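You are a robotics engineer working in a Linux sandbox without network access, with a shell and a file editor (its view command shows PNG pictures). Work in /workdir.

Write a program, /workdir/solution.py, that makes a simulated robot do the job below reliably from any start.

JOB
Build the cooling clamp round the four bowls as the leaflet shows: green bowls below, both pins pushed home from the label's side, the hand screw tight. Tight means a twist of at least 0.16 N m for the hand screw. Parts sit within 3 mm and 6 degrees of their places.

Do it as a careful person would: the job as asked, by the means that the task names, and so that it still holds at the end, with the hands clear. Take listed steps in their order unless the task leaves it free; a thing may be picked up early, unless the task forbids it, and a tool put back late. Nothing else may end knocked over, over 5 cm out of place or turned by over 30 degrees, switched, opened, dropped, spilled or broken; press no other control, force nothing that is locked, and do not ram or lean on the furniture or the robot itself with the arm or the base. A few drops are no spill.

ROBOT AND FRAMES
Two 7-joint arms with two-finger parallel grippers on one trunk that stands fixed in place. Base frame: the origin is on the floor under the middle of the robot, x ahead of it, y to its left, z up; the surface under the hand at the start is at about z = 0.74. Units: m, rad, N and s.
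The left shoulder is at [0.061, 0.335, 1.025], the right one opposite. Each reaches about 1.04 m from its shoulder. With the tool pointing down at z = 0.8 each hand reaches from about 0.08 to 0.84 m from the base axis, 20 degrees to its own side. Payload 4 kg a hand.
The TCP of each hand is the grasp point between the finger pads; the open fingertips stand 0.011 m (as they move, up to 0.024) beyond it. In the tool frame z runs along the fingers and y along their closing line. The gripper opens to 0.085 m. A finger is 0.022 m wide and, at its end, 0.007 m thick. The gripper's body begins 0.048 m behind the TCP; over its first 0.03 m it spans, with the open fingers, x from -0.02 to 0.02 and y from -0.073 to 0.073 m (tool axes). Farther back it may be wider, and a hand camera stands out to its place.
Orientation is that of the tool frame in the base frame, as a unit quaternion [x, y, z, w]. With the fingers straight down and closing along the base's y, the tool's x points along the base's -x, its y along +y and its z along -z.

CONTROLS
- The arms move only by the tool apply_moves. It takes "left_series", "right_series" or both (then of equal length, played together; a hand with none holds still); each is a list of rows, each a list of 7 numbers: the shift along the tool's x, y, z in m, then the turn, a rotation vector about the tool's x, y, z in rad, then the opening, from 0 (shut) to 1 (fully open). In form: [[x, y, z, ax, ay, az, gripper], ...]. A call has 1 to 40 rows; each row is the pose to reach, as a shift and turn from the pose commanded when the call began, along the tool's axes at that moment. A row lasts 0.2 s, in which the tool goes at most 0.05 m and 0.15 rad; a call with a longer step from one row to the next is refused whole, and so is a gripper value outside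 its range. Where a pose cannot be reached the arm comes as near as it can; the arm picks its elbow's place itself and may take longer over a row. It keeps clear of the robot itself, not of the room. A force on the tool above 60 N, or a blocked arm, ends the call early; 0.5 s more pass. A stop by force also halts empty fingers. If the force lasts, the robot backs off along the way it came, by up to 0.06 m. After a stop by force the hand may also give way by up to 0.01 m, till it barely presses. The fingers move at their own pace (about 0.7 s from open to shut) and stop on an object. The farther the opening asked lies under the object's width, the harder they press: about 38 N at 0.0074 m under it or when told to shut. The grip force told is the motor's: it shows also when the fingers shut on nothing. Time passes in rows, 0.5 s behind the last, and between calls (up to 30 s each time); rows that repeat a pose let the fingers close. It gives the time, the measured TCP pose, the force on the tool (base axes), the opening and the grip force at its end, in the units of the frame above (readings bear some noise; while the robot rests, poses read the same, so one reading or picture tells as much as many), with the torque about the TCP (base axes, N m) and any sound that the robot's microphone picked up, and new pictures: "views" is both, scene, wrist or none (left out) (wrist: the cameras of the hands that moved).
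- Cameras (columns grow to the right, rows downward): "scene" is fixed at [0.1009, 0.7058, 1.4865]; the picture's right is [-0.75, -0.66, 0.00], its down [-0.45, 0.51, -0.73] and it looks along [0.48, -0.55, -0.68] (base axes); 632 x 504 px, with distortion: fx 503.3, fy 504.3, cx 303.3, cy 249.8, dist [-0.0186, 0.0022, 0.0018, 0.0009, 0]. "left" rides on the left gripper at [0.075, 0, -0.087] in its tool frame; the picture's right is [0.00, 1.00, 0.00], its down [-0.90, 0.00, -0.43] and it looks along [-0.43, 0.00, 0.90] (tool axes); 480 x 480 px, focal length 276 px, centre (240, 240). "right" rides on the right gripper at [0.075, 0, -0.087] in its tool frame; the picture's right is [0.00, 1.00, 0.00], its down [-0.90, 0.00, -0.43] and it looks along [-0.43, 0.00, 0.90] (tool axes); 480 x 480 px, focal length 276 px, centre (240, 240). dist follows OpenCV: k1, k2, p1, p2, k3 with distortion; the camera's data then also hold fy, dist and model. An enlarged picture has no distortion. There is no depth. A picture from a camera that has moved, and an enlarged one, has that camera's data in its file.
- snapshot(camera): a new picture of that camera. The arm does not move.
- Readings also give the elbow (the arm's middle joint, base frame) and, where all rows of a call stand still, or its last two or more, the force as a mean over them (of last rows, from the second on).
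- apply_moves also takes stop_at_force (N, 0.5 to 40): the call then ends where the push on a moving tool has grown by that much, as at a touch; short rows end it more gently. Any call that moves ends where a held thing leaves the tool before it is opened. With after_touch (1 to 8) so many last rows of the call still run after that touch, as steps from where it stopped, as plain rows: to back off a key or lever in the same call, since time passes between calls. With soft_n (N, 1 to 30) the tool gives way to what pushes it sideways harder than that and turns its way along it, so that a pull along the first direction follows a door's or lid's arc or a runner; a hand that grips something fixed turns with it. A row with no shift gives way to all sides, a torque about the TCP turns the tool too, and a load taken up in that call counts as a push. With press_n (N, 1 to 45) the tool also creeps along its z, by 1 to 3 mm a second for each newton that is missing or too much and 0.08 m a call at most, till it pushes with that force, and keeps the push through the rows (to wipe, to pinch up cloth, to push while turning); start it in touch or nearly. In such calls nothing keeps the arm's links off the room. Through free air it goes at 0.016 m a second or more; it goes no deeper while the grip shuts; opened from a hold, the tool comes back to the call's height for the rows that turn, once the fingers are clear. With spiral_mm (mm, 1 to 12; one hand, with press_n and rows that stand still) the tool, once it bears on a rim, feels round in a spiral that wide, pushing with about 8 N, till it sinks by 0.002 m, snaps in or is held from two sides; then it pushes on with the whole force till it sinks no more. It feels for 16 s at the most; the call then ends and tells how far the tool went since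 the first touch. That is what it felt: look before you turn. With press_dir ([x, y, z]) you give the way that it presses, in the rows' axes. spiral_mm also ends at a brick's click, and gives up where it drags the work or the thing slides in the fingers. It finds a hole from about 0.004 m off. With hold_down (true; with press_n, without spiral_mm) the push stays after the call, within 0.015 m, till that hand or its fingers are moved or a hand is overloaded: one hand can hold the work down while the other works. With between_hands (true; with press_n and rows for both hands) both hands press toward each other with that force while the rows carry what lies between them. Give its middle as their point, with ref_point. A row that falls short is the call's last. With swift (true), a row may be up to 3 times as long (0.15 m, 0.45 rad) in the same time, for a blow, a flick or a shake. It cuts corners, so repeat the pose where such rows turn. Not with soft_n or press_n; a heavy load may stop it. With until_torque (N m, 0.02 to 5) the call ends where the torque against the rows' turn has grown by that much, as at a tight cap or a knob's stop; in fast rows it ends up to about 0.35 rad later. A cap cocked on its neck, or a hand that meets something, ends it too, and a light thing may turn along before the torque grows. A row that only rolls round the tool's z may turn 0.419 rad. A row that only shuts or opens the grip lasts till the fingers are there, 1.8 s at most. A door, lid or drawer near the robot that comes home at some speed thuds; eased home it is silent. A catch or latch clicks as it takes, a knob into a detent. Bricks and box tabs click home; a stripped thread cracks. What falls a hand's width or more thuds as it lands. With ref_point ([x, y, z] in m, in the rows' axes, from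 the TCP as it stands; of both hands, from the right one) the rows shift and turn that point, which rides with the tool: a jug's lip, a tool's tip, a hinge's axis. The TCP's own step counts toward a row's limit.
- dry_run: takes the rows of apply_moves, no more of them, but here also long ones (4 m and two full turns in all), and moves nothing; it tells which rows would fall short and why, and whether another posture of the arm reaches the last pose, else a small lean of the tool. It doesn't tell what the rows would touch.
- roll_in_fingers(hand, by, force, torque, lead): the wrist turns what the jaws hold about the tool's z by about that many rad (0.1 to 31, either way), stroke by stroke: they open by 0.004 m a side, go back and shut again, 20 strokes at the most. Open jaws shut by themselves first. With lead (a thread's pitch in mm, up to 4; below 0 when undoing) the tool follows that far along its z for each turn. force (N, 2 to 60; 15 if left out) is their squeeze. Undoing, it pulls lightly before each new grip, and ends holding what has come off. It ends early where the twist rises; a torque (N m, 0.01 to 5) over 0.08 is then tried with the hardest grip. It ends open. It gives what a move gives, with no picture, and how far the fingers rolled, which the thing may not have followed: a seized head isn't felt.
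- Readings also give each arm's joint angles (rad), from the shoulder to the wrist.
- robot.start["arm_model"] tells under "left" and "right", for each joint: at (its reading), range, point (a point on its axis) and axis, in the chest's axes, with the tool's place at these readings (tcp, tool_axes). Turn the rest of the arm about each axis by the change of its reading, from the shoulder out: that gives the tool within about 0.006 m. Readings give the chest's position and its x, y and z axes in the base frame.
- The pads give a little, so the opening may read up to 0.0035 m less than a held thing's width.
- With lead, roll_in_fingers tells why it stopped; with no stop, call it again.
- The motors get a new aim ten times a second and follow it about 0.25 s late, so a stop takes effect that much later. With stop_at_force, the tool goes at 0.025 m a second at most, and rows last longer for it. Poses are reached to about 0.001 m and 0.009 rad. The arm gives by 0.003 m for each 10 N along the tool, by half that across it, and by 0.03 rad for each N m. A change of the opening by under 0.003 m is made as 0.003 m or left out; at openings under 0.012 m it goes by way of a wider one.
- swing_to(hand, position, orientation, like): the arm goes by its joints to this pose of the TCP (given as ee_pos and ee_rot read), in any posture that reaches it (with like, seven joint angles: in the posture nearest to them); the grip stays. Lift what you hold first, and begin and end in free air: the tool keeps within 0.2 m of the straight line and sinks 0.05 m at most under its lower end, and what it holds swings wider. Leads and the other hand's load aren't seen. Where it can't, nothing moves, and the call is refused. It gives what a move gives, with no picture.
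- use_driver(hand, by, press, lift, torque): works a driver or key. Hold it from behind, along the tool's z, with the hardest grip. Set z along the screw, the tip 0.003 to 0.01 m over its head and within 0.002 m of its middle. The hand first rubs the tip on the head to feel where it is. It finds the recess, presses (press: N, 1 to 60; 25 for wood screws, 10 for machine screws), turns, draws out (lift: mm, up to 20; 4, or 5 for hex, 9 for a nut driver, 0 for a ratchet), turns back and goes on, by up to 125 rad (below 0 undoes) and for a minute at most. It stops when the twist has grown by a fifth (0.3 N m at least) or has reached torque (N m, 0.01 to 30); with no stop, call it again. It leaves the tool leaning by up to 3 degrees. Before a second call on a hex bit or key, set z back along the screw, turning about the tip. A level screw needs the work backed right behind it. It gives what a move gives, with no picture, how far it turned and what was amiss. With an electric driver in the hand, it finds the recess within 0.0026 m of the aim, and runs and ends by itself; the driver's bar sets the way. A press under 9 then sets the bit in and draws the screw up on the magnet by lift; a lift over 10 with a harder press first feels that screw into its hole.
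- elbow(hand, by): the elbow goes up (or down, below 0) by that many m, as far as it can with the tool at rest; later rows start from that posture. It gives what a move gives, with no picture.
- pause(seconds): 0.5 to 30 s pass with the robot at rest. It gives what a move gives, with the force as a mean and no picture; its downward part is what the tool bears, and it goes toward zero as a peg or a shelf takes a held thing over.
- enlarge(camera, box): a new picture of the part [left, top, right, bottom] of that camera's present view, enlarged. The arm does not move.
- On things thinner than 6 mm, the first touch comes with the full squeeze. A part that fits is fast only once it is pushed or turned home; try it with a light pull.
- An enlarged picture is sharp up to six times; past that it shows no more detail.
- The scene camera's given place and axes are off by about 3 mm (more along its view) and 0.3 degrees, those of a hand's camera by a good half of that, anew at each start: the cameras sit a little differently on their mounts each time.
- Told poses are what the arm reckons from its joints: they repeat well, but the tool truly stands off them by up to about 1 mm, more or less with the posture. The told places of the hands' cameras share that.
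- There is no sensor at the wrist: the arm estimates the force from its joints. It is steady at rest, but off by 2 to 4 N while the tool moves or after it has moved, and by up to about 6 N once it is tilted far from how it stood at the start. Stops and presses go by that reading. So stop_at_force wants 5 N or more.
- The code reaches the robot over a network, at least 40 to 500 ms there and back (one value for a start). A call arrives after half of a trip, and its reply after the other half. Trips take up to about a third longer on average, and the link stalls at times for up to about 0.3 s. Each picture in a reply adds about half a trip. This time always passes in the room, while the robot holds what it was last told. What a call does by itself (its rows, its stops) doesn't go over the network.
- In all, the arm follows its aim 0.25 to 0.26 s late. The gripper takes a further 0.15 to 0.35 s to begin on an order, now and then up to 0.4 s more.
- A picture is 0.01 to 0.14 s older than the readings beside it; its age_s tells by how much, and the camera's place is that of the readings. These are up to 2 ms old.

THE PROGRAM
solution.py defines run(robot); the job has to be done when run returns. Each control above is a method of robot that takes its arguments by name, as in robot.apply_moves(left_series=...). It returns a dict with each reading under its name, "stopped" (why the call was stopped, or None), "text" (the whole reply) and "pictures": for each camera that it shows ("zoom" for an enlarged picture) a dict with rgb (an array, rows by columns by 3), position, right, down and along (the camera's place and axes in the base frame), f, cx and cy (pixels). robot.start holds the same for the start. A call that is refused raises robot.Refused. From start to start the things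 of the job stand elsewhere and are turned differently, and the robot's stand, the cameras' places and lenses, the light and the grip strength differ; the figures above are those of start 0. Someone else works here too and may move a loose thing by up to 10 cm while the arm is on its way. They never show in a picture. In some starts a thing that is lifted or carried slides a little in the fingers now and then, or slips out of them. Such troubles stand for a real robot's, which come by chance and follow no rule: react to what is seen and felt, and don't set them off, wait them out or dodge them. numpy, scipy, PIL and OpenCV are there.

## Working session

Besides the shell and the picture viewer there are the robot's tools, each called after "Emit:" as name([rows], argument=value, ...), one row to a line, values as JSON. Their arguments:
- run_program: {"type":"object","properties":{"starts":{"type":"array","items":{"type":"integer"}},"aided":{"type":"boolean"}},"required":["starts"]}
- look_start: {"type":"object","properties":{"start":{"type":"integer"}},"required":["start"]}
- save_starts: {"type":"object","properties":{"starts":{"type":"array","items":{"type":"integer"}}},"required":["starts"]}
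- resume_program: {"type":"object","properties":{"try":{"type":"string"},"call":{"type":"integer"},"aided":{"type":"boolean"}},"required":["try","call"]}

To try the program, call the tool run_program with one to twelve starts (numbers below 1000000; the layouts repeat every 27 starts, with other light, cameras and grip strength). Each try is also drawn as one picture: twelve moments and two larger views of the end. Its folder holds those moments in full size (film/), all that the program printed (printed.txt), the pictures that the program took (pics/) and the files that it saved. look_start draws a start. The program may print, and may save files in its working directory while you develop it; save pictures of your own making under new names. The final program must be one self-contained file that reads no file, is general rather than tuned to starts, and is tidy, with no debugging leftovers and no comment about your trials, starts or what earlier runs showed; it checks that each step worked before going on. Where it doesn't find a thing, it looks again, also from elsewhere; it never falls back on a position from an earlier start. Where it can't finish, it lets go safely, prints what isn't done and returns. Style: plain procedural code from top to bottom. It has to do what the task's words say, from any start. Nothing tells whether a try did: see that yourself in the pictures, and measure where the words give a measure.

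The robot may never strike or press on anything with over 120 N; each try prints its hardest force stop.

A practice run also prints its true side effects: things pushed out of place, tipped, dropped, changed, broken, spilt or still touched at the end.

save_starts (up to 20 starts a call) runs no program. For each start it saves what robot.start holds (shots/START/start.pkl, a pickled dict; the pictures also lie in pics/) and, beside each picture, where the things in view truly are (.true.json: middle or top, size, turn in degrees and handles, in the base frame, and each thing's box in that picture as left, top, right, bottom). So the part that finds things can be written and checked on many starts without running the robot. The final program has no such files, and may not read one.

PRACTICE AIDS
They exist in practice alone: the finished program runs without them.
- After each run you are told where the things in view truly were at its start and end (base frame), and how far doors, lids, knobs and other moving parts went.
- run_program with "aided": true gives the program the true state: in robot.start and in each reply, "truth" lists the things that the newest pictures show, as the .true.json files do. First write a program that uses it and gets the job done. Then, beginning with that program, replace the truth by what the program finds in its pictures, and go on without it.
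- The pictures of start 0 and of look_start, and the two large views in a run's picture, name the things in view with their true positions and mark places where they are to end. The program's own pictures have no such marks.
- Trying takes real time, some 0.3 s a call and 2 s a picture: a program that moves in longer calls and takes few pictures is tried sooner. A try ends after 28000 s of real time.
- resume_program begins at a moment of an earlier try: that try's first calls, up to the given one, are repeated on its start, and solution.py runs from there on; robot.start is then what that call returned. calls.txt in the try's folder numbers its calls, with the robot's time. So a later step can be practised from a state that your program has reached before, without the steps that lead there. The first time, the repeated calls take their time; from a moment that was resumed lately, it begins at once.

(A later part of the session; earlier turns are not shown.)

View /tmp/a.png

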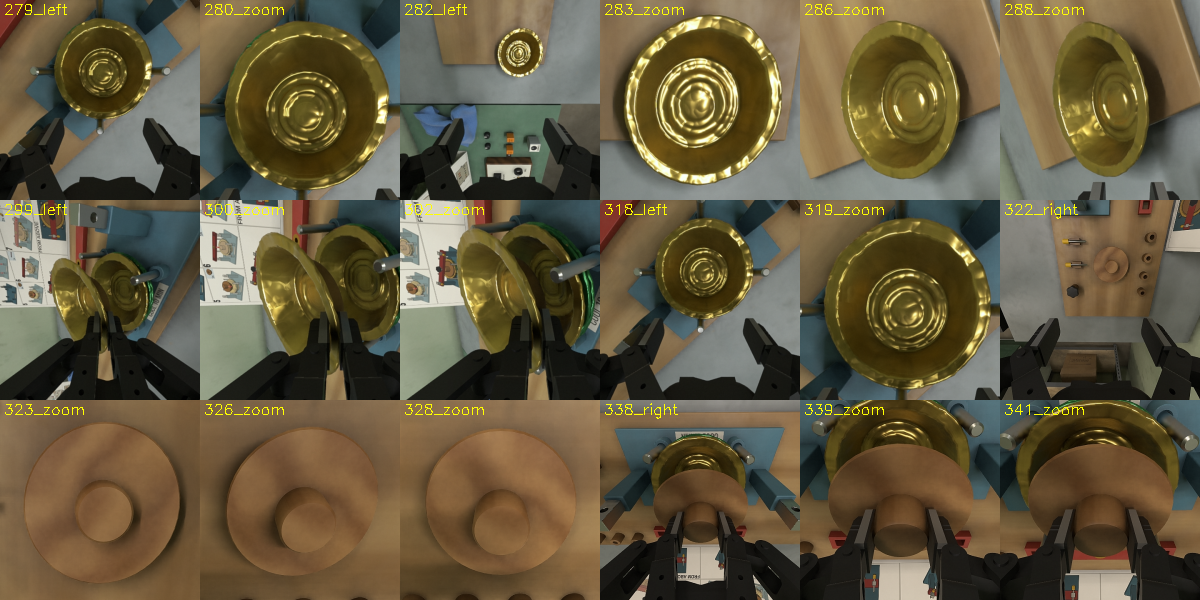

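```bash
cd /workdir && ls && cat dev/resume2.py && cat dev/build.sh && wc dev/src/*
```

```text
__pycache__
dev
mont.py
pics
runs
shots
solution.py
start0
summ.py
"""python3 dev/resume2.py START 'step name' [extra.py] : goes on from that step of a final-build run (hands empty)"""
import sys; sys.path.insert(0,'/workdir/dev')
from lib import *
import base64,subprocess
g=load(None); S=pickle.load(open(f'/workdir/shots/{sys.argv[1]}/start.pkl','rb')); name=sys.argv[2]
class Stop(Exception): pass
def stop(*a,**k): raise Stop
class R: start=S
g['go_to_lookout']=stop; g['untangle']=lambda h:None
try: g['start_up'](R)
except Stop: pass
st={k:v for k,v in g['state'].items() if k not in('robot','reading')}
i=[s[0] for s in g['STEPS']].index(name); st['built']=[(s[1],s[2]) for s in g['STEPS'][:i]]
open('/tmp/res.py','w').write(f'''
import base64 as _b64
STEPS[:]=STEPS[{i}:]
def start_up(robot):
    state.update(_pk.loads(_b64.b64decode({base64.b64encode(pickle.dumps(st))!r}))); state['robot']=robot; state['reading']=dict(robot.start)
    command('pause',seconds=.5)
    for h in HANDS: state['opening'][h]=min(1,finger_gap(h)/.085)
    search_base()
'''+(open(sys.argv[3]).read() if len(sys.argv)>3 else ''))
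subprocess.run(['/workdir/dev/build.sh','/tmp/res.py'])
#!/bin/bash
cd /workdir; if [ "$1" = final ]; then cat dev/src/*.py > solution.py; else cat dev/src/*.py dev/debug.py $1 > solution.py; fi; python3 -m py_compile solution.py && echo built $(wc -l < solution.py)
  269  1500 11742 dev/src/a_core.py
  149   822  6467 dev/src/b_models.py
   84   602  4688 dev/src/c_find.py
  329  1848 15059 dev/src/d_motion.py
  331  2154 16483 dev/src/e_stock.py
  718  4063 33516 dev/src/f_steps.py
 1880 10989 87955 total
```

```bash
cd /workdir && cat dev/src/a_core.py dev/src/d_motion.py
```

```text
"""Builds the cooling clamp: rods, bowls, former, yoke, pins and hand screw, in the leaflet's order."""

import contextlib
import itertools

import cv2
import numpy as np
from scipy.spatial import ConvexHull
from scipy.spatial.transform import Rotation

X, Y, Z = np.eye(3)

# What the program knows about the robot and the room at the moment.
state = {}


# ---------------------------------------------------------------- geometry

def unit(vector):
    return vector / np.linalg.norm(vector, axis=-1, keepdims=True)


def turn(axis, degrees):
    return Rotation.from_rotvec(np.radians(degrees) * np.asarray(axis, float)).as_matrix()


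def heading(degrees):
    return np.array([np.cos(np.radians(degrees)), np.sin(np.radians(degrees)), 0.0])


def bearing(vector):
    return np.degrees(np.arctan2(vector[1], vector[0]))


def wrapped(angle, period=360.0):
    return (angle + period / 2) % period - period / 2


def flat(vector):
    return np.hypot(vector[0], vector[1])


def frame(position, axes=None):
    pose = np.eye(4)
    pose[:3, 3] = position
    if axes is not None:
        pose[:3, :3] = axes
    return pose


def carry(pose, points):
    return np.asarray(points, float) @ pose[:3, :3].T + pose[:3, 3]


def tilt(pose):
    return np.degrees(np.arccos(np.clip(pose[2, 2], -1, 1)))


def faces_of(solid):
    """The planes round a solid, which is the hull of its points, as rows of an outward normal and an offset."""
    return np.unique(ConvexHull(solid).equations.round(6), axis=0)


# ---------------------------------------------------------------- pictures

def colours(rgb):
    """Brightness, red over green and blue over green, all as logarithms."""
    logs = np.log(np.asarray(rgb, np.float32) + 8)
    return np.dstack([logs.mean(2), logs[..., 0] - logs[..., 1], logs[..., 2] - logs[..., 1]])


def grey_level(rgb):
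    """The colour of the plain grey table top, which serves as the white balance."""
    colour = colours(cv2.blur(rgb, (5, 5)))[:260].reshape(-1, 3)
    grey = colour[(np.abs(colour[:, 1]) < 0.12) & (np.abs(colour[:, 2] + 0.06) < 0.15) & (colour[:, 0] > 4.2)]
    return np.median(grey, axis=0) if len(grey) > 500 else np.array([4.9, -0.02, -0.07])


def make_view(picture, grey, eye):
    """A picture ready for measuring. "cover" holds 1 / depth of whatever is known to block each pixel."""
    return {"colour": colours(picture["rgb"]) - grey.astype(np.float32),
            "cover": np.zeros(picture["rgb"].shape[:2], np.float32),
            "eye": np.array(eye),
            "axes": unit(np.array([picture["right"], picture["down"], picture["along"]], float)),
            "f": picture["f"], "centre": np.array([picture["cx"], picture["cy"]]) - 0.5}


def project(view, points):
    local = (np.asarray(points) - view["eye"]) @ view["axes"].T
    return view["centre"] + view["f"] * local[..., :2] / np.maximum(local[..., 2:], 0.01)


def sample(image, pixels):
    pixels = np.asarray(pixels, np.float32)
    grid = pixels.reshape(-1, pixels.shape[-2], 2)
    values = cv2.remap(image, grid[..., 0], grid[..., 1], cv2.INTER_LINEAR, borderMode=cv2.BORDER_REPLICATE)
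    return values.reshape(pixels.shape[:-1] + image.shape[2:])


def nearest(image, pixels):
    column, row = np.moveaxis(np.rint(pixels).astype(int), -1, 0)
    return image[row.clip(0, image.shape[0] - 1), column.clip(0, image.shape[1] - 1)]


def visible(view, points, pixels):
    inside = np.all((pixels > 3) & (pixels < np.array(view["cover"].shape[::-1]) - 4), axis=-1)
    depth = (points - view["eye"]) @ view["axes"][2]
    return inside & (depth > 0.01) & (nearest(view["cover"], pixels) * (depth - 0.003) < 1)


def pixels_inside(shape, corners):
    """The rows and columns of the pixels within the hull of the corners."""
    hull = cv2.convexHull(np.rint(corners).clip(-20000, 20000).astype(np.int32))
    return np.nonzero(cv2.fillConvexPoly(np.zeros(shape, np.uint8), hull, 1))


def behind(view, solids):
    """The view with these solids added to its cover."""
    cover = view["cover"].copy()
    for solid in solids:
        local = (solid - view["eye"]) @ view["axes"].T
        if np.sum(local[:, 2] > 0.02) > 2:
            rows, columns = pixels_inside(cover.shape, project(view, solid[local[:, 2] > 0.02]))
            rays = np.c_[(np.c_[columns, rows] - view["centre"]) / view["f"], np.ones(len(rows))]
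            faces = faces_of(local)
            fronts = faces[faces[:, 3] > 0]
            nearness = (rays @ (fronts[:, :3] / -fronts[:, 3:]).T).min(1, initial=50)
            cover[rows, columns] = np.maximum(cover[rows, columns], nearness)
    return {**view, "cover": cover}


# ---------------------------------------------------------------- fitting outlines to pictures
# An outline is an array with one row for each point on an edge: the point, the edge's direction, and
# the mix of colours that is stronger on the edge's left than on its right (zero for any contrast).

ANY, DARK, BLACK = (0, 0, 0), (-0.7, 0, 0), (-0.6, -0.5, 0.4)
BLUE, RED, GREEN, YELLOW = (0, -0.7, 0.7), (0, 1, 0), (0, -0.8, -0.3), (0, 0, -0.8)
PALE, PALE_ON_BLUE, BRASS_ON_RED = (0.3, -0.7, 0.7), (0.4, 0.6, 0), (0.2, -0.6, -0.6)


def edge(start, end, mix, count):
    start, end = np.asarray(start, float), np.asarray(end, float)
    points = start + np.linspace(0.08, 0.92, count)[:, None] * (end - start)
    return np.hstack([points, np.tile([*unit(end - start), *mix], (count, 1))])


def loop(points, mix):
    """A closed curve that runs anticlockwise as seen from above."""
    directions = unit(np.roll(points, -1, 0) - np.roll(points, 1, 0))
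    return np.hstack([points, directions, np.tile(mix, (len(points), 1))])


def circle(centre, radius, mix, count):
    angles = np.arange(count) * 2 * np.pi / count
    return loop(centre + np.reshape(radius, (-1, 1)) * np.c_[np.cos(angles), np.sin(angles), 0 * angles], mix)


def rectangle(centre, half_x, half_y, mix, step):
    c = np.add(centre, np.array([[1, -1, 0], [1, 1, 0], [-1, 1, 0], [-1, -1, 0]]) * [half_x, half_y, 0])
    return np.vstack([edge(c[i - 1], c[i], mix, 2 + int(flat(c[i] - c[i - 1]) / step)) for i in range(4)])


def prism_ends(eye, section, bottom, top):
    """The stretches of an upright prism's two end faces that bound it as the eye sees it."""
    front = np.sum((eye - section[:, :3]) * np.cross(section[:, 3:6], Z), axis=1) > 0
    ends = []
    for height, face_shows in ((top, eye[2] > top), (bottom, eye[2] < bottom)):
        rows = section[front != face_shows].copy()
        rows[:, 2] = height
        rows[:, 3:6] *= 1 if eye[2] > height else -1
        ends.append(rows)
    return np.vstack(ends)


def cylinder_sides(eye, radius, bottom, top, mix, count):
    """The two sides of a cylinder round the z axis as the eye sees them."""
    toward = unit(eye * [1, 1, 0] + 1e-9)
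    sine = min(radius / (flat(eye) + 1e-9), 0.99)
    right = radius * (sine * toward + np.sqrt(1 - sine ** 2) * np.cross(Z, toward))
    left = 2 * radius * sine * toward - right
    return np.vstack([edge(bottom * Z + right, top * Z + right, mix, count),
                      edge(top * Z + left, bottom * Z + left, mix, count)])


def edge_profiles(view, pixels, normals, mixes, reach):
    """For each point of an outline, the contrast at the steps of a line across it."""
    step = max(reach / 16, 0.5)
    colour = cv2.GaussianBlur(view["colour"], (0, 0), max(0.7, 0.7 * step))
    steps = np.arange(-18, 19) * step
    along = normals[:, ::-1] * [1, -1] * max(step, 1.0)
    across = pixels[:, None] + steps[:, None] * normals[:, None]
    lines = np.mean([sample(colour, across + k * along[:, None]) for k in (-2, -1, 0, 1, 2)], axis=0)
    drop = lines[:, :-4] + lines[:, 1:-3] - lines[:, 3:-1] - lines[:, 4:]
    contrast = np.where(mixes.any(1)[:, None], np.einsum("ntc,nc->nt", drop, mixes).clip(0),
                        np.linalg.norm(drop * [0.7, 1, 1], axis=2))
    return contrast / 2, step


def nudged(pose, moves):
    """The pose after a shift (first three numbers) and a turn about its origin (last three)."""
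    return frame(pose[:3, 3] + moves[:3], Rotation.from_rotvec(moves[3:]).as_matrix() @ pose[:3, :3])


def freedoms(shifts, turns=()):
    """The ways in which a pose may be wrong: shifts in m and turns in degrees, each as a vector."""
    return np.array([[*s, 0, 0, 0] for s in shifts] + [[0, 0, 0, *np.radians(t)] for t in turns])


def edge_evidence(views, outline, pose, ways, spread):
    """Contrast profiles across the outline, and how many steps each way of moving shifts each point."""
    profiles, slopes, sizes = [], [], []
    for view in views:
        rows = outline(carry(np.linalg.inv(pose), view["eye"]))
        points = carry(pose, rows[:, :3])
        pixels = project(view, points)
        seen = visible(view, points, pixels)
        if seen.sum() < 4:
            continue
        rows, points, pixels = rows[seen], points[seen], pixels[seen]
        directions = unit(project(view, points + 1e-4 * rows[:, 3:6] @ pose[:3, :3].T) - pixels)
        normals = directions[:, ::-1] * [-1, 1]
        moved = [project(view, carry(nudged(pose, 0.01 * way), rows[:, :3])) for way in ways]
        slope = np.einsum("wnc,nc->nw", 100 * (moved - pixels), normals)
        reach = np.clip(1.3 * np.percentile(np.linalg.norm(slope * spread, axis=1), 85), 5, 120)
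        contrast, step = edge_profiles(view, pixels, normals, rows[:, 6:], reach)
        profiles.append(contrast)
        slopes.append(slope / step)
        sizes.append(step * np.linalg.norm(points - view["eye"], axis=1) / view["f"])
    if sum(map(len, profiles)) < 12:
        return None
    return np.vstack(profiles), np.vstack(slopes), np.concatenate(sizes)


def fit(views, outline, pose, ways, faint=0.06, slack=0.0006):
    """Moves a part's outline onto the edges in the views.

    Gives the pose, and the share of the outline in sight that lies within `slack` of an edge
    with more than the contrast `faint`.
    """
    dice = np.random.default_rng(0)
    total = np.zeros(len(ways))
    support = 0.0
    for spread in (1.0, 0.4, 0.15, 0.0, 0.0):
        evidence = edge_evidence(views, outline, pose, ways, spread)
        if evidence is None:
            return pose, 0.0
        contrast, slopes, sizes = evidence
        rows = np.arange(len(contrast))
        move = np.zeros(len(ways))
        if spread:
            merit = np.pad(contrast / (contrast + 0.1 * contrast.max(1, keepdims=True) + faint), ((0, 0), (1, 1)))
            for width in spread * np.array([0.6, 0.3, 0.12, 0.05]):
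                trials = move + np.vstack([np.zeros(len(ways)), dice.normal(0, width, (700, len(ways)))])
                places = np.clip(np.rint(trials @ slopes.T + 17), 0, 34).astype(int)
                move = trials[np.argmax(merit[rows, places].mean(1) - 0.01 * ((total + trials) ** 2).sum(1))]
        else:
            peak = np.argmax(contrast * np.exp(-0.5 * ((np.arange(33) - 16) / 4.0) ** 2), axis=1).clip(1, 31)
            before, top, after = (contrast[rows, peak + k] for k in (-1, 0, 1))
            offsets = peak - 16 + (0.5 * (after - before) / np.maximum(2 * top - before - after, 1e-6)).clip(-1, 1)
            clear = (top > faint) * top / (top + 2 * faint)
            allowed = np.maximum(2.5, slack / sizes)
            for _ in range(6):
                misses = offsets - slopes @ move
                weighted = slopes.T * clear * np.clip(1 - (misses / (1.5 * allowed)) ** 2, 0, 1) ** 2 / allowed ** 2
                move = np.linalg.solve(weighted @ slopes + np.eye(len(ways)), weighted @ offsets - total)
            support = np.mean((top > faint) & (np.abs(misses) < allowed))
        pose = nudged(pose, move @ ways)
        total += move
    return pose, support


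# ---------------------------------------------------------------- readings and cameras

HANDS = ("left", "right")
SIDE = {"left": 1, "right": -1}

# Joint angles with the elbow out, the fingers down and the wrist well inside its range, the same for both arms.
USUAL_POSTURE = [-0.2, 0.4, -0.7, 1.45, 0.3, 1.4, 1.5]


def other(hand):
    return HANDS[hand == "left"]


def command(name, **arguments):
    try:
        reply = getattr(state["robot"], name)(**arguments)
    except state["robot"].Refused as refusal:
        raise RuntimeError(f"the robot refused a move ({refusal})") from None
    state["reading"].update(reply)
    return reply


def tool_pose(hand):
    reading = state["reading"]
    return frame(reading[hand + "_ee_pos"], Rotation.from_quat(reading[hand + "_ee_rot"]).as_matrix())


def finger_gap(hand):
    return state["reading"][hand + "_finger_gap"]


def force_on(hand):
    return np.array(state["reading"][hand + "_ft_force"])


def hand_view(hand, picture):
    camera, tool = state["camera"][hand], tool_pose(hand)
    view = make_view(picture, camera["grey"], carry(tool, camera["eye"]))
    return behind(view, [carry(tool, points) for points in finger_solids(finger_gap(hand))])


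def calibrate_camera(hand, picture):
    """Finds where the camera really sits on the hand from where it sees the open finger pads."""
    tool, grey = tool_pose(hand), grey_level(picture["rgb"])
    view = make_view(picture, grey, picture["position"])
    seen, support = fit([view], pads_outline, tool, freedoms(0.005 * np.eye(3), [0.5 * view["axes"][2]]))
    shift = tool[:3, 3] - seen[:3, 3] if support > 0.75 else 0
    state["camera"][hand] = {"grey": grey, "f": view["f"], "centre": view["centre"],
                             "eye": carry(np.linalg.inv(tool), view["eye"] + shift),
                             "axes": view["axes"] @ tool[:3, :3]}
    return support > 0.75


def look(hand, points=None, margin=0.01):
    """A new view from the hand's camera, enlarged round the points if any are given."""
    if points is None:
        return hand_view(hand, command("snapshot", camera=hand)["pictures"][hand])
    camera = state["camera"][hand]
    local = carry(np.linalg.inv(tool_pose(hand)), np.vstack(points))
    pixels = project(camera, local).clip(0, 480)
    border = margin * camera["f"] / np.linalg.norm(local - camera["eye"], axis=1).min()
    size = int(np.clip(np.ptp(pixels, axis=0).max() + 2 * border, 80, 480))
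    left, top = (int(np.clip(c - size / 2, 0, 480 - size)) for c in (pixels.min(0) + pixels.max(0)) / 2)
    reply = command("enlarge", camera=hand, box=[left, top, left + size, top + size])
    return hand_view(hand, reply["pictures"]["zoom"])


# ---------------------------------------------------------------- moving the arms

def tool_axes(yaw, pitch=0.0, roll=0.0):
    """Fingers straight down, then rolled, pitched so that they point ahead, and turned by the yaw."""
    return turn(Z, yaw) @ turn(Y, -pitch) @ turn(X, roll) @ np.diag([-1.0, 1.0, -1.0])


def lean_and_yaw(hand, pose):
    """Splits the tool's orientation into a lean and a yaw within the range of that hand's wrist."""
    lean = np.cross(-Z, pose[:3, 2])
    lean *= np.arccos(np.clip(-pose[2, 2], -1, 1)) / (np.linalg.norm(lean) + 1e-9)
    upright = Rotation.from_rotvec(-lean).apply(-pose[:3, 0])
    return lean, wrapped(bearing(upright) - 110 * SIDE[hand]) + 110 * SIDE[hand]


def between(hand, start, end, share):
    (lean_a, yaw_a), (lean_b, yaw_b) = lean_and_yaw(hand, start), lean_and_yaw(hand, end)
    axes = Rotation.from_rotvec(lean_a + share * (lean_b - lean_a)).as_matrix()
    return frame(start[:3, 3] + share * (end[:3, 3] - start[:3, 3]), axes @ tool_axes(yaw_a + share * (yaw_b - yaw_a)))


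def line(hand, start, end, step, turn_step=7.0):
    """Poses along the straight way from start to end, without the start."""
    (lean_a, yaw_a), (lean_b, yaw_b) = lean_and_yaw(hand, start), lean_and_yaw(hand, end)
    angle = abs(yaw_b - yaw_a) + np.degrees(np.linalg.norm(lean_b - lean_a))
    count = 1 + int(max(np.linalg.norm(end[:3, 3] - start[:3, 3]) / step, angle / turn_step))
    return [between(hand, start, end, (i + 1) / count) for i in range(count)]


def rows_for(hand, poses):
    """The rows that lead through the poses. Their rotation vectors go on growing past half a turn."""
    back, rows, swing = np.linalg.inv(tool_pose(hand)), [], 0 * Z
    for move in (back @ pose for pose in poses):
        short = Rotation.from_matrix(move[:3, :3]).as_rotvec()
        long = short - 2 * np.pi * unit(short + 1e-12)
        swing = long if np.linalg.norm(long - swing) < np.linalg.norm(short - swing) else short
        rows.append([*move[:3, 3], *swing, state["opening"][hand]])
    return rows


def glide(hand, *poses, step=0.035, **options):
    """Moves in straight lines through the poses. Gives the reason if the robot stopped on the way."""
    path = [tool_pose(hand)]
    for pose in poses:
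        path += line(hand, path[-1], pose, step)
    size = 24 if step > 0.01 else 36
    for first in range(1, len(path), size):
        stretch = path[first:first + size]
        stretch = (line(hand, tool_pose(hand), stretch[0], max(step, 0.02)) + stretch[1:])[:39]
        rows = rows_for(hand, stretch + stretch[-1:])
        stopped = command("apply_moves", **{hand + "_series": rows}, **options)["stopped"]
        if stopped and "left the tool" in stopped:
            command("pause", seconds=1)
        if stopped:
            return stopped
    return None


def is_at(hand, pose, distance, degrees):
    miss = np.linalg.inv(tool_pose(hand)) @ pose
    angle = np.degrees(Rotation.from_matrix(miss[:3, :3]).magnitude())
    return np.linalg.norm(miss[:3, 3]) < distance and angle < degrees


def settle(hand, pose):
    """Goes to a pose nearby, and corrects once more if the arm ends up beside it."""
    for _ in range(2):
        glide(hand, pose, step=0.012)
        check_load(hand)
        if is_at(hand, pose, 0.0006, 0.35):
            break


def raised(pose, height):
    return frame(height * Z) @ pose


def set_gap(hand, gap):
    state["opening"][hand] = float(np.clip(gap / 0.085, 0, 1))
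    command("apply_moves", **{hand + "_series": [[0.0] * 6 + [state["opening"][hand]]] * 4})


def from_shoulder(hand, pose):
    """The vector from the shoulder to the middle of the wrist."""
    return carry(pose, (0, 0, -0.3095)) - state["shoulder"][hand]


def strain(hand, pose):
    """A cost that grows toward the ends of the arm's reach and of the wrist's turn; infinite beyond them."""
    arm = from_shoulder(hand, pose)
    length = np.linalg.norm(arm)
    yaw = SIDE[hand] * (lean_and_yaw(hand, pose)[1] - np.clip(bearing(arm), -50, 50))
    if not 0.275 < length < 0.728 or not -35 < yaw < 270:
        return np.inf
    return max(0, length - 0.66) / 0.03 + max(0, 0.36 - length) / 0.04 + max(0, -10 - yaw) / 15


def within_reach(hand, pose):
    """The pose, shifted as little as needed to lie well inside the arm's reach."""
    arm = from_shoulder(hand, pose)
    near, far = (np.sqrt(max(length ** 2 - arm[2] ** 2, 0)) for length in (0.31, 0.725))
    return frame((np.clip(flat(arm), near, far) - flat(arm)) * unit(arm * [1, 1, 0])) @ pose


# ---------------------------------------------------------------- keeping clear of things

CELL, CORNER = 0.002, np.array([0.1, -0.75])


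def built_solids(kinds):
    return [points for kind, place in state["built"] if kind in kinds
            for points in solids_of(kind, state["base"] @ place)]


def obstacles(without=None):
    """The solids of everything known on the table, but for one loose thing and the bowls that a former sits in."""
    if state["base"] is None:
        return []
    kinds = [kind for kind in SOLIDS if not ("bowl" in kind and without and without["kind"] == "former")]
    loose = [solid for thing in state["things"] if thing is not without
             for solid in solids_of(thing["kind"], thing["pose"])]
    return state["surroundings"] + solids_of("base", state["base"]) + built_solids(kinds) + loose


def behind_obstacles(view, without=None):
    """The view with the obstacles in its cover, other than the flat ones that parts may lie on."""
    return behind(view, [solid for solid in obstacles(without) if solid[:, 2].max() > state["board"] + 0.012])


def clearance(walls, points):
    """How far the points stay from the walls, up to 0.012 m; below zero where they enter one."""
    least, first, last = 0.012, points.min(0, initial=9), points.max(0, initial=-9)
    for low, high, faces in walls:
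        if np.all((last > low - 0.012) & (first < high + 0.012)):
            near = points[np.all((points > low - 0.012) & (points < high + 0.012), axis=1)]
            least = (near @ faces[:, :3].T + faces[:, 3]).max(1).min(initial=least)
    return least


def depth_in(heights, points):
    """How far the lowest of the points lies under the height map."""
    return np.max(nearest(heights, (points[:, :2] - CORNER) / CELL) - points[:, 2])


def surface_points(solid):
    """Points all over a solid, a few millimetres apart."""
    steps = [np.linspace(low, high, 2 + int((high - low) / 0.007)) for low, high in zip(solid.min(0), solid.max(0))]
    grid, faces = np.array(np.meshgrid(*steps)).reshape(3, -1).T, faces_of(solid)
    heights = grid @ faces[:, :3].T + faces[:, 3]
    moved = grid - heights.max(1, keepdims=True) * faces[heights.argmax(1), :3]
    return np.vstack([solid, moved[np.abs(heights.max(1) + 0.0025) < 0.0026]])


def hand_points(gap, load=()):
    """Points all over the hand and the solids that it carries, in the tool's frame."""
    return np.vstack([surface_points(solid) for solid in hand_solids(gap) + list(load)])


def wrist_bent_back(hand):
    return state["reading"][hand + "_joint angles"][5] < 0


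def wrist_wound_up(hand):
    return abs(state["reading"][hand + "_joint angles"][6] - USUAL_POSTURE[6]) > 2


def untangle(hand):
    """Goes up into free air and swings the arm back into its usual posture."""
    here, height = tool_pose(hand), state["board"] + 0.27
    glide(hand, within_reach(hand, raised(here, max(0.01, height - here[2, 3]))))
    goal = within_reach(hand, frame((0.48, here[1, 3], height + 0.03), tool_axes(60 * SIDE[hand])))
    with contextlib.suppress(RuntimeError):
        command("swing_to", hand=hand, position=list(goal[:3, 3]), like=USUAL_POSTURE,
                orientation=list(Rotation.from_matrix(goal[:3, :3]).as_quat()))


def best_option(options, gap, solids, approach=0.0, rise=0.06):
    """Picks from (cost, hand, tool pose) one that the arm reaches with room all round the hand.

    The hand also needs room to come along its fingers by `approach`, and to go straight up by `rise`.
    Heights count four times, as a few millimetres are room enough over a top.
    """
    table = block((0, -1, 0), (1.2, 1, state["board"] - 0.012))
    solids = [(solid - 0.003 * Z) * [1, 1, 4] for solid in solids + [table]]
    walls = [(solid.min(0), solid.max(0), faces_of(solid)) for solid in solids]
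    top = max(solid[:, 2].max() for solid in solids) + 0.012
    points, shares = hand_points(gap), np.linspace(0, 1, 4)[:, None]
    ranked = []
    for cost, hand, pose in options:
        cost += max(strain(hand, pose), strain(hand, raised(pose @ frame(-approach * Z), 0.02)))
        if np.isfinite(cost):
            shifts = np.unique(np.vstack([-approach * shares * pose[:3, 2], rise * shares * Z]), axis=0)
            swept = (carry(pose, points) + shifts[:, None]).reshape(-1, 3) * [1, 1, 4]
            room = clearance(walls, swept[swept[:, 2] < top])
            cost += np.interp(room, (-0.001, 0.002, 0.004, 0.008, 0.012), (12, 7, 4, 1.2, 0))
            if room > -0.001:
                ranked.append((cost + state["whim"] * state["dice"].random(), hand, pose))
    ranked = sorted(ranked, key=lambda option: option[0])[:8]
    for number, (_, hand, pose) in enumerate(ranked + ranked):
        if number == len(ranked):
            untangle(hand)
        if not state["load"][other(hand)]:
            park(other(hand), pose)
        way = [within_reach(hand, raised(p, 0.06)) for p in line(hand, tool_pose(hand), pose, 0.15, 40)] + [pose]
        if "short" not in command("dry_run", **{hand + "_series": rows_for(hand, way)})["text"]:
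            return hand, pose
    raise RuntimeError("no hand gets there")


def free_heights():
    """A map of how high the hand has to be over each spot to pass well clear of everything."""
    heights = np.full((850, 500), state["board"] + 0.02, np.float32)
    for solid in obstacles():
        spots = pixels_inside(heights.shape, (solid[:, :2] - CORNER) / CELL)
        heights[spots] = np.maximum(heights[spots], solid[:, 2].max())
    return cv2.dilate(heights, cv2.getStructuringElement(cv2.MORPH_ELLIPSE, (19, 19))) + 0.012


def solids_of_hand(hand):
    return [carry(tool_pose(hand), solid) for solid in hand_solids(finger_gap(hand))]


def loaded_hand_points(hand):
    load = state["load"][hand]
    return hand_points(max(finger_gap(hand), 0.085 * state["opening"][hand]),
                       solids_of(load["kind"], load["pose"]) if load else ())


def with_room(hand, pose):
    """The pose, raised as far as needed to be well clear of everything."""
    return raised(pose, max(0, depth_in(free_heights(), carry(pose, loaded_hand_points(hand))) - 0.006))


def travel(hand, goal):
    """Goes up as far as the things on the way need, across, and down to the goal."""
    for attempt in range(2):
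        if attempt or wrist_bent_back(hand) and goal[2, 2] < -0.85:
            untangle(hand)
        points, heights, start = loaded_hand_points(hand), free_heights(), tool_pose(hand)
        way = [start] + [within_reach(hand, pose) for pose in line(hand, start, goal, 0.012, 3)[:-1]] + [goal]
        needed = np.array([pose[2, 3] + depth_in(heights, carry(pose, points)) for pose in way])
        cruise = np.minimum(np.maximum.accumulate(needed), np.maximum.accumulate(needed[::-1])[::-1])
        cruise = cv2.dilate(cruise[None], np.ones((1, 7)))[0]
        way = [within_reach(hand, raised(pose, max(0, height - pose[2, 3]))) for pose, height in zip(way, cruise)]
        glide(hand, *way[:-1:2], way[-1], goal, step=0.026 if state["load"][hand] else 0.035)
        check_load(hand)
        if is_at(hand, goal, 0.012, 5):
            return
    raise RuntimeError(f"the {hand} hand did not get where it was sent")


def park(hand, wanted=None):
    """Takes the hand up and to its own side, away from the base and from the pose wanted for the other hand."""
    side = SIDE[hand]
    border = 0.0 if state["base"] is None else side * state["base"][1, 3]
    if wanted is not None:
        border = max(border, *(side * carry(wanted, [0 * Z, -0.3 * Z])[:, 1] + 0.02))
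    if side * tool_pose(hand)[1, 3] < border + 0.25 or tool_pose(hand)[2, 3] < state["board"] + 0.2:
        spot = (0.52, side * (border + 0.38), state["board"] + 0.28)
        travel(hand, within_reach(hand, frame(spot, tool_axes(45 * side))))
```

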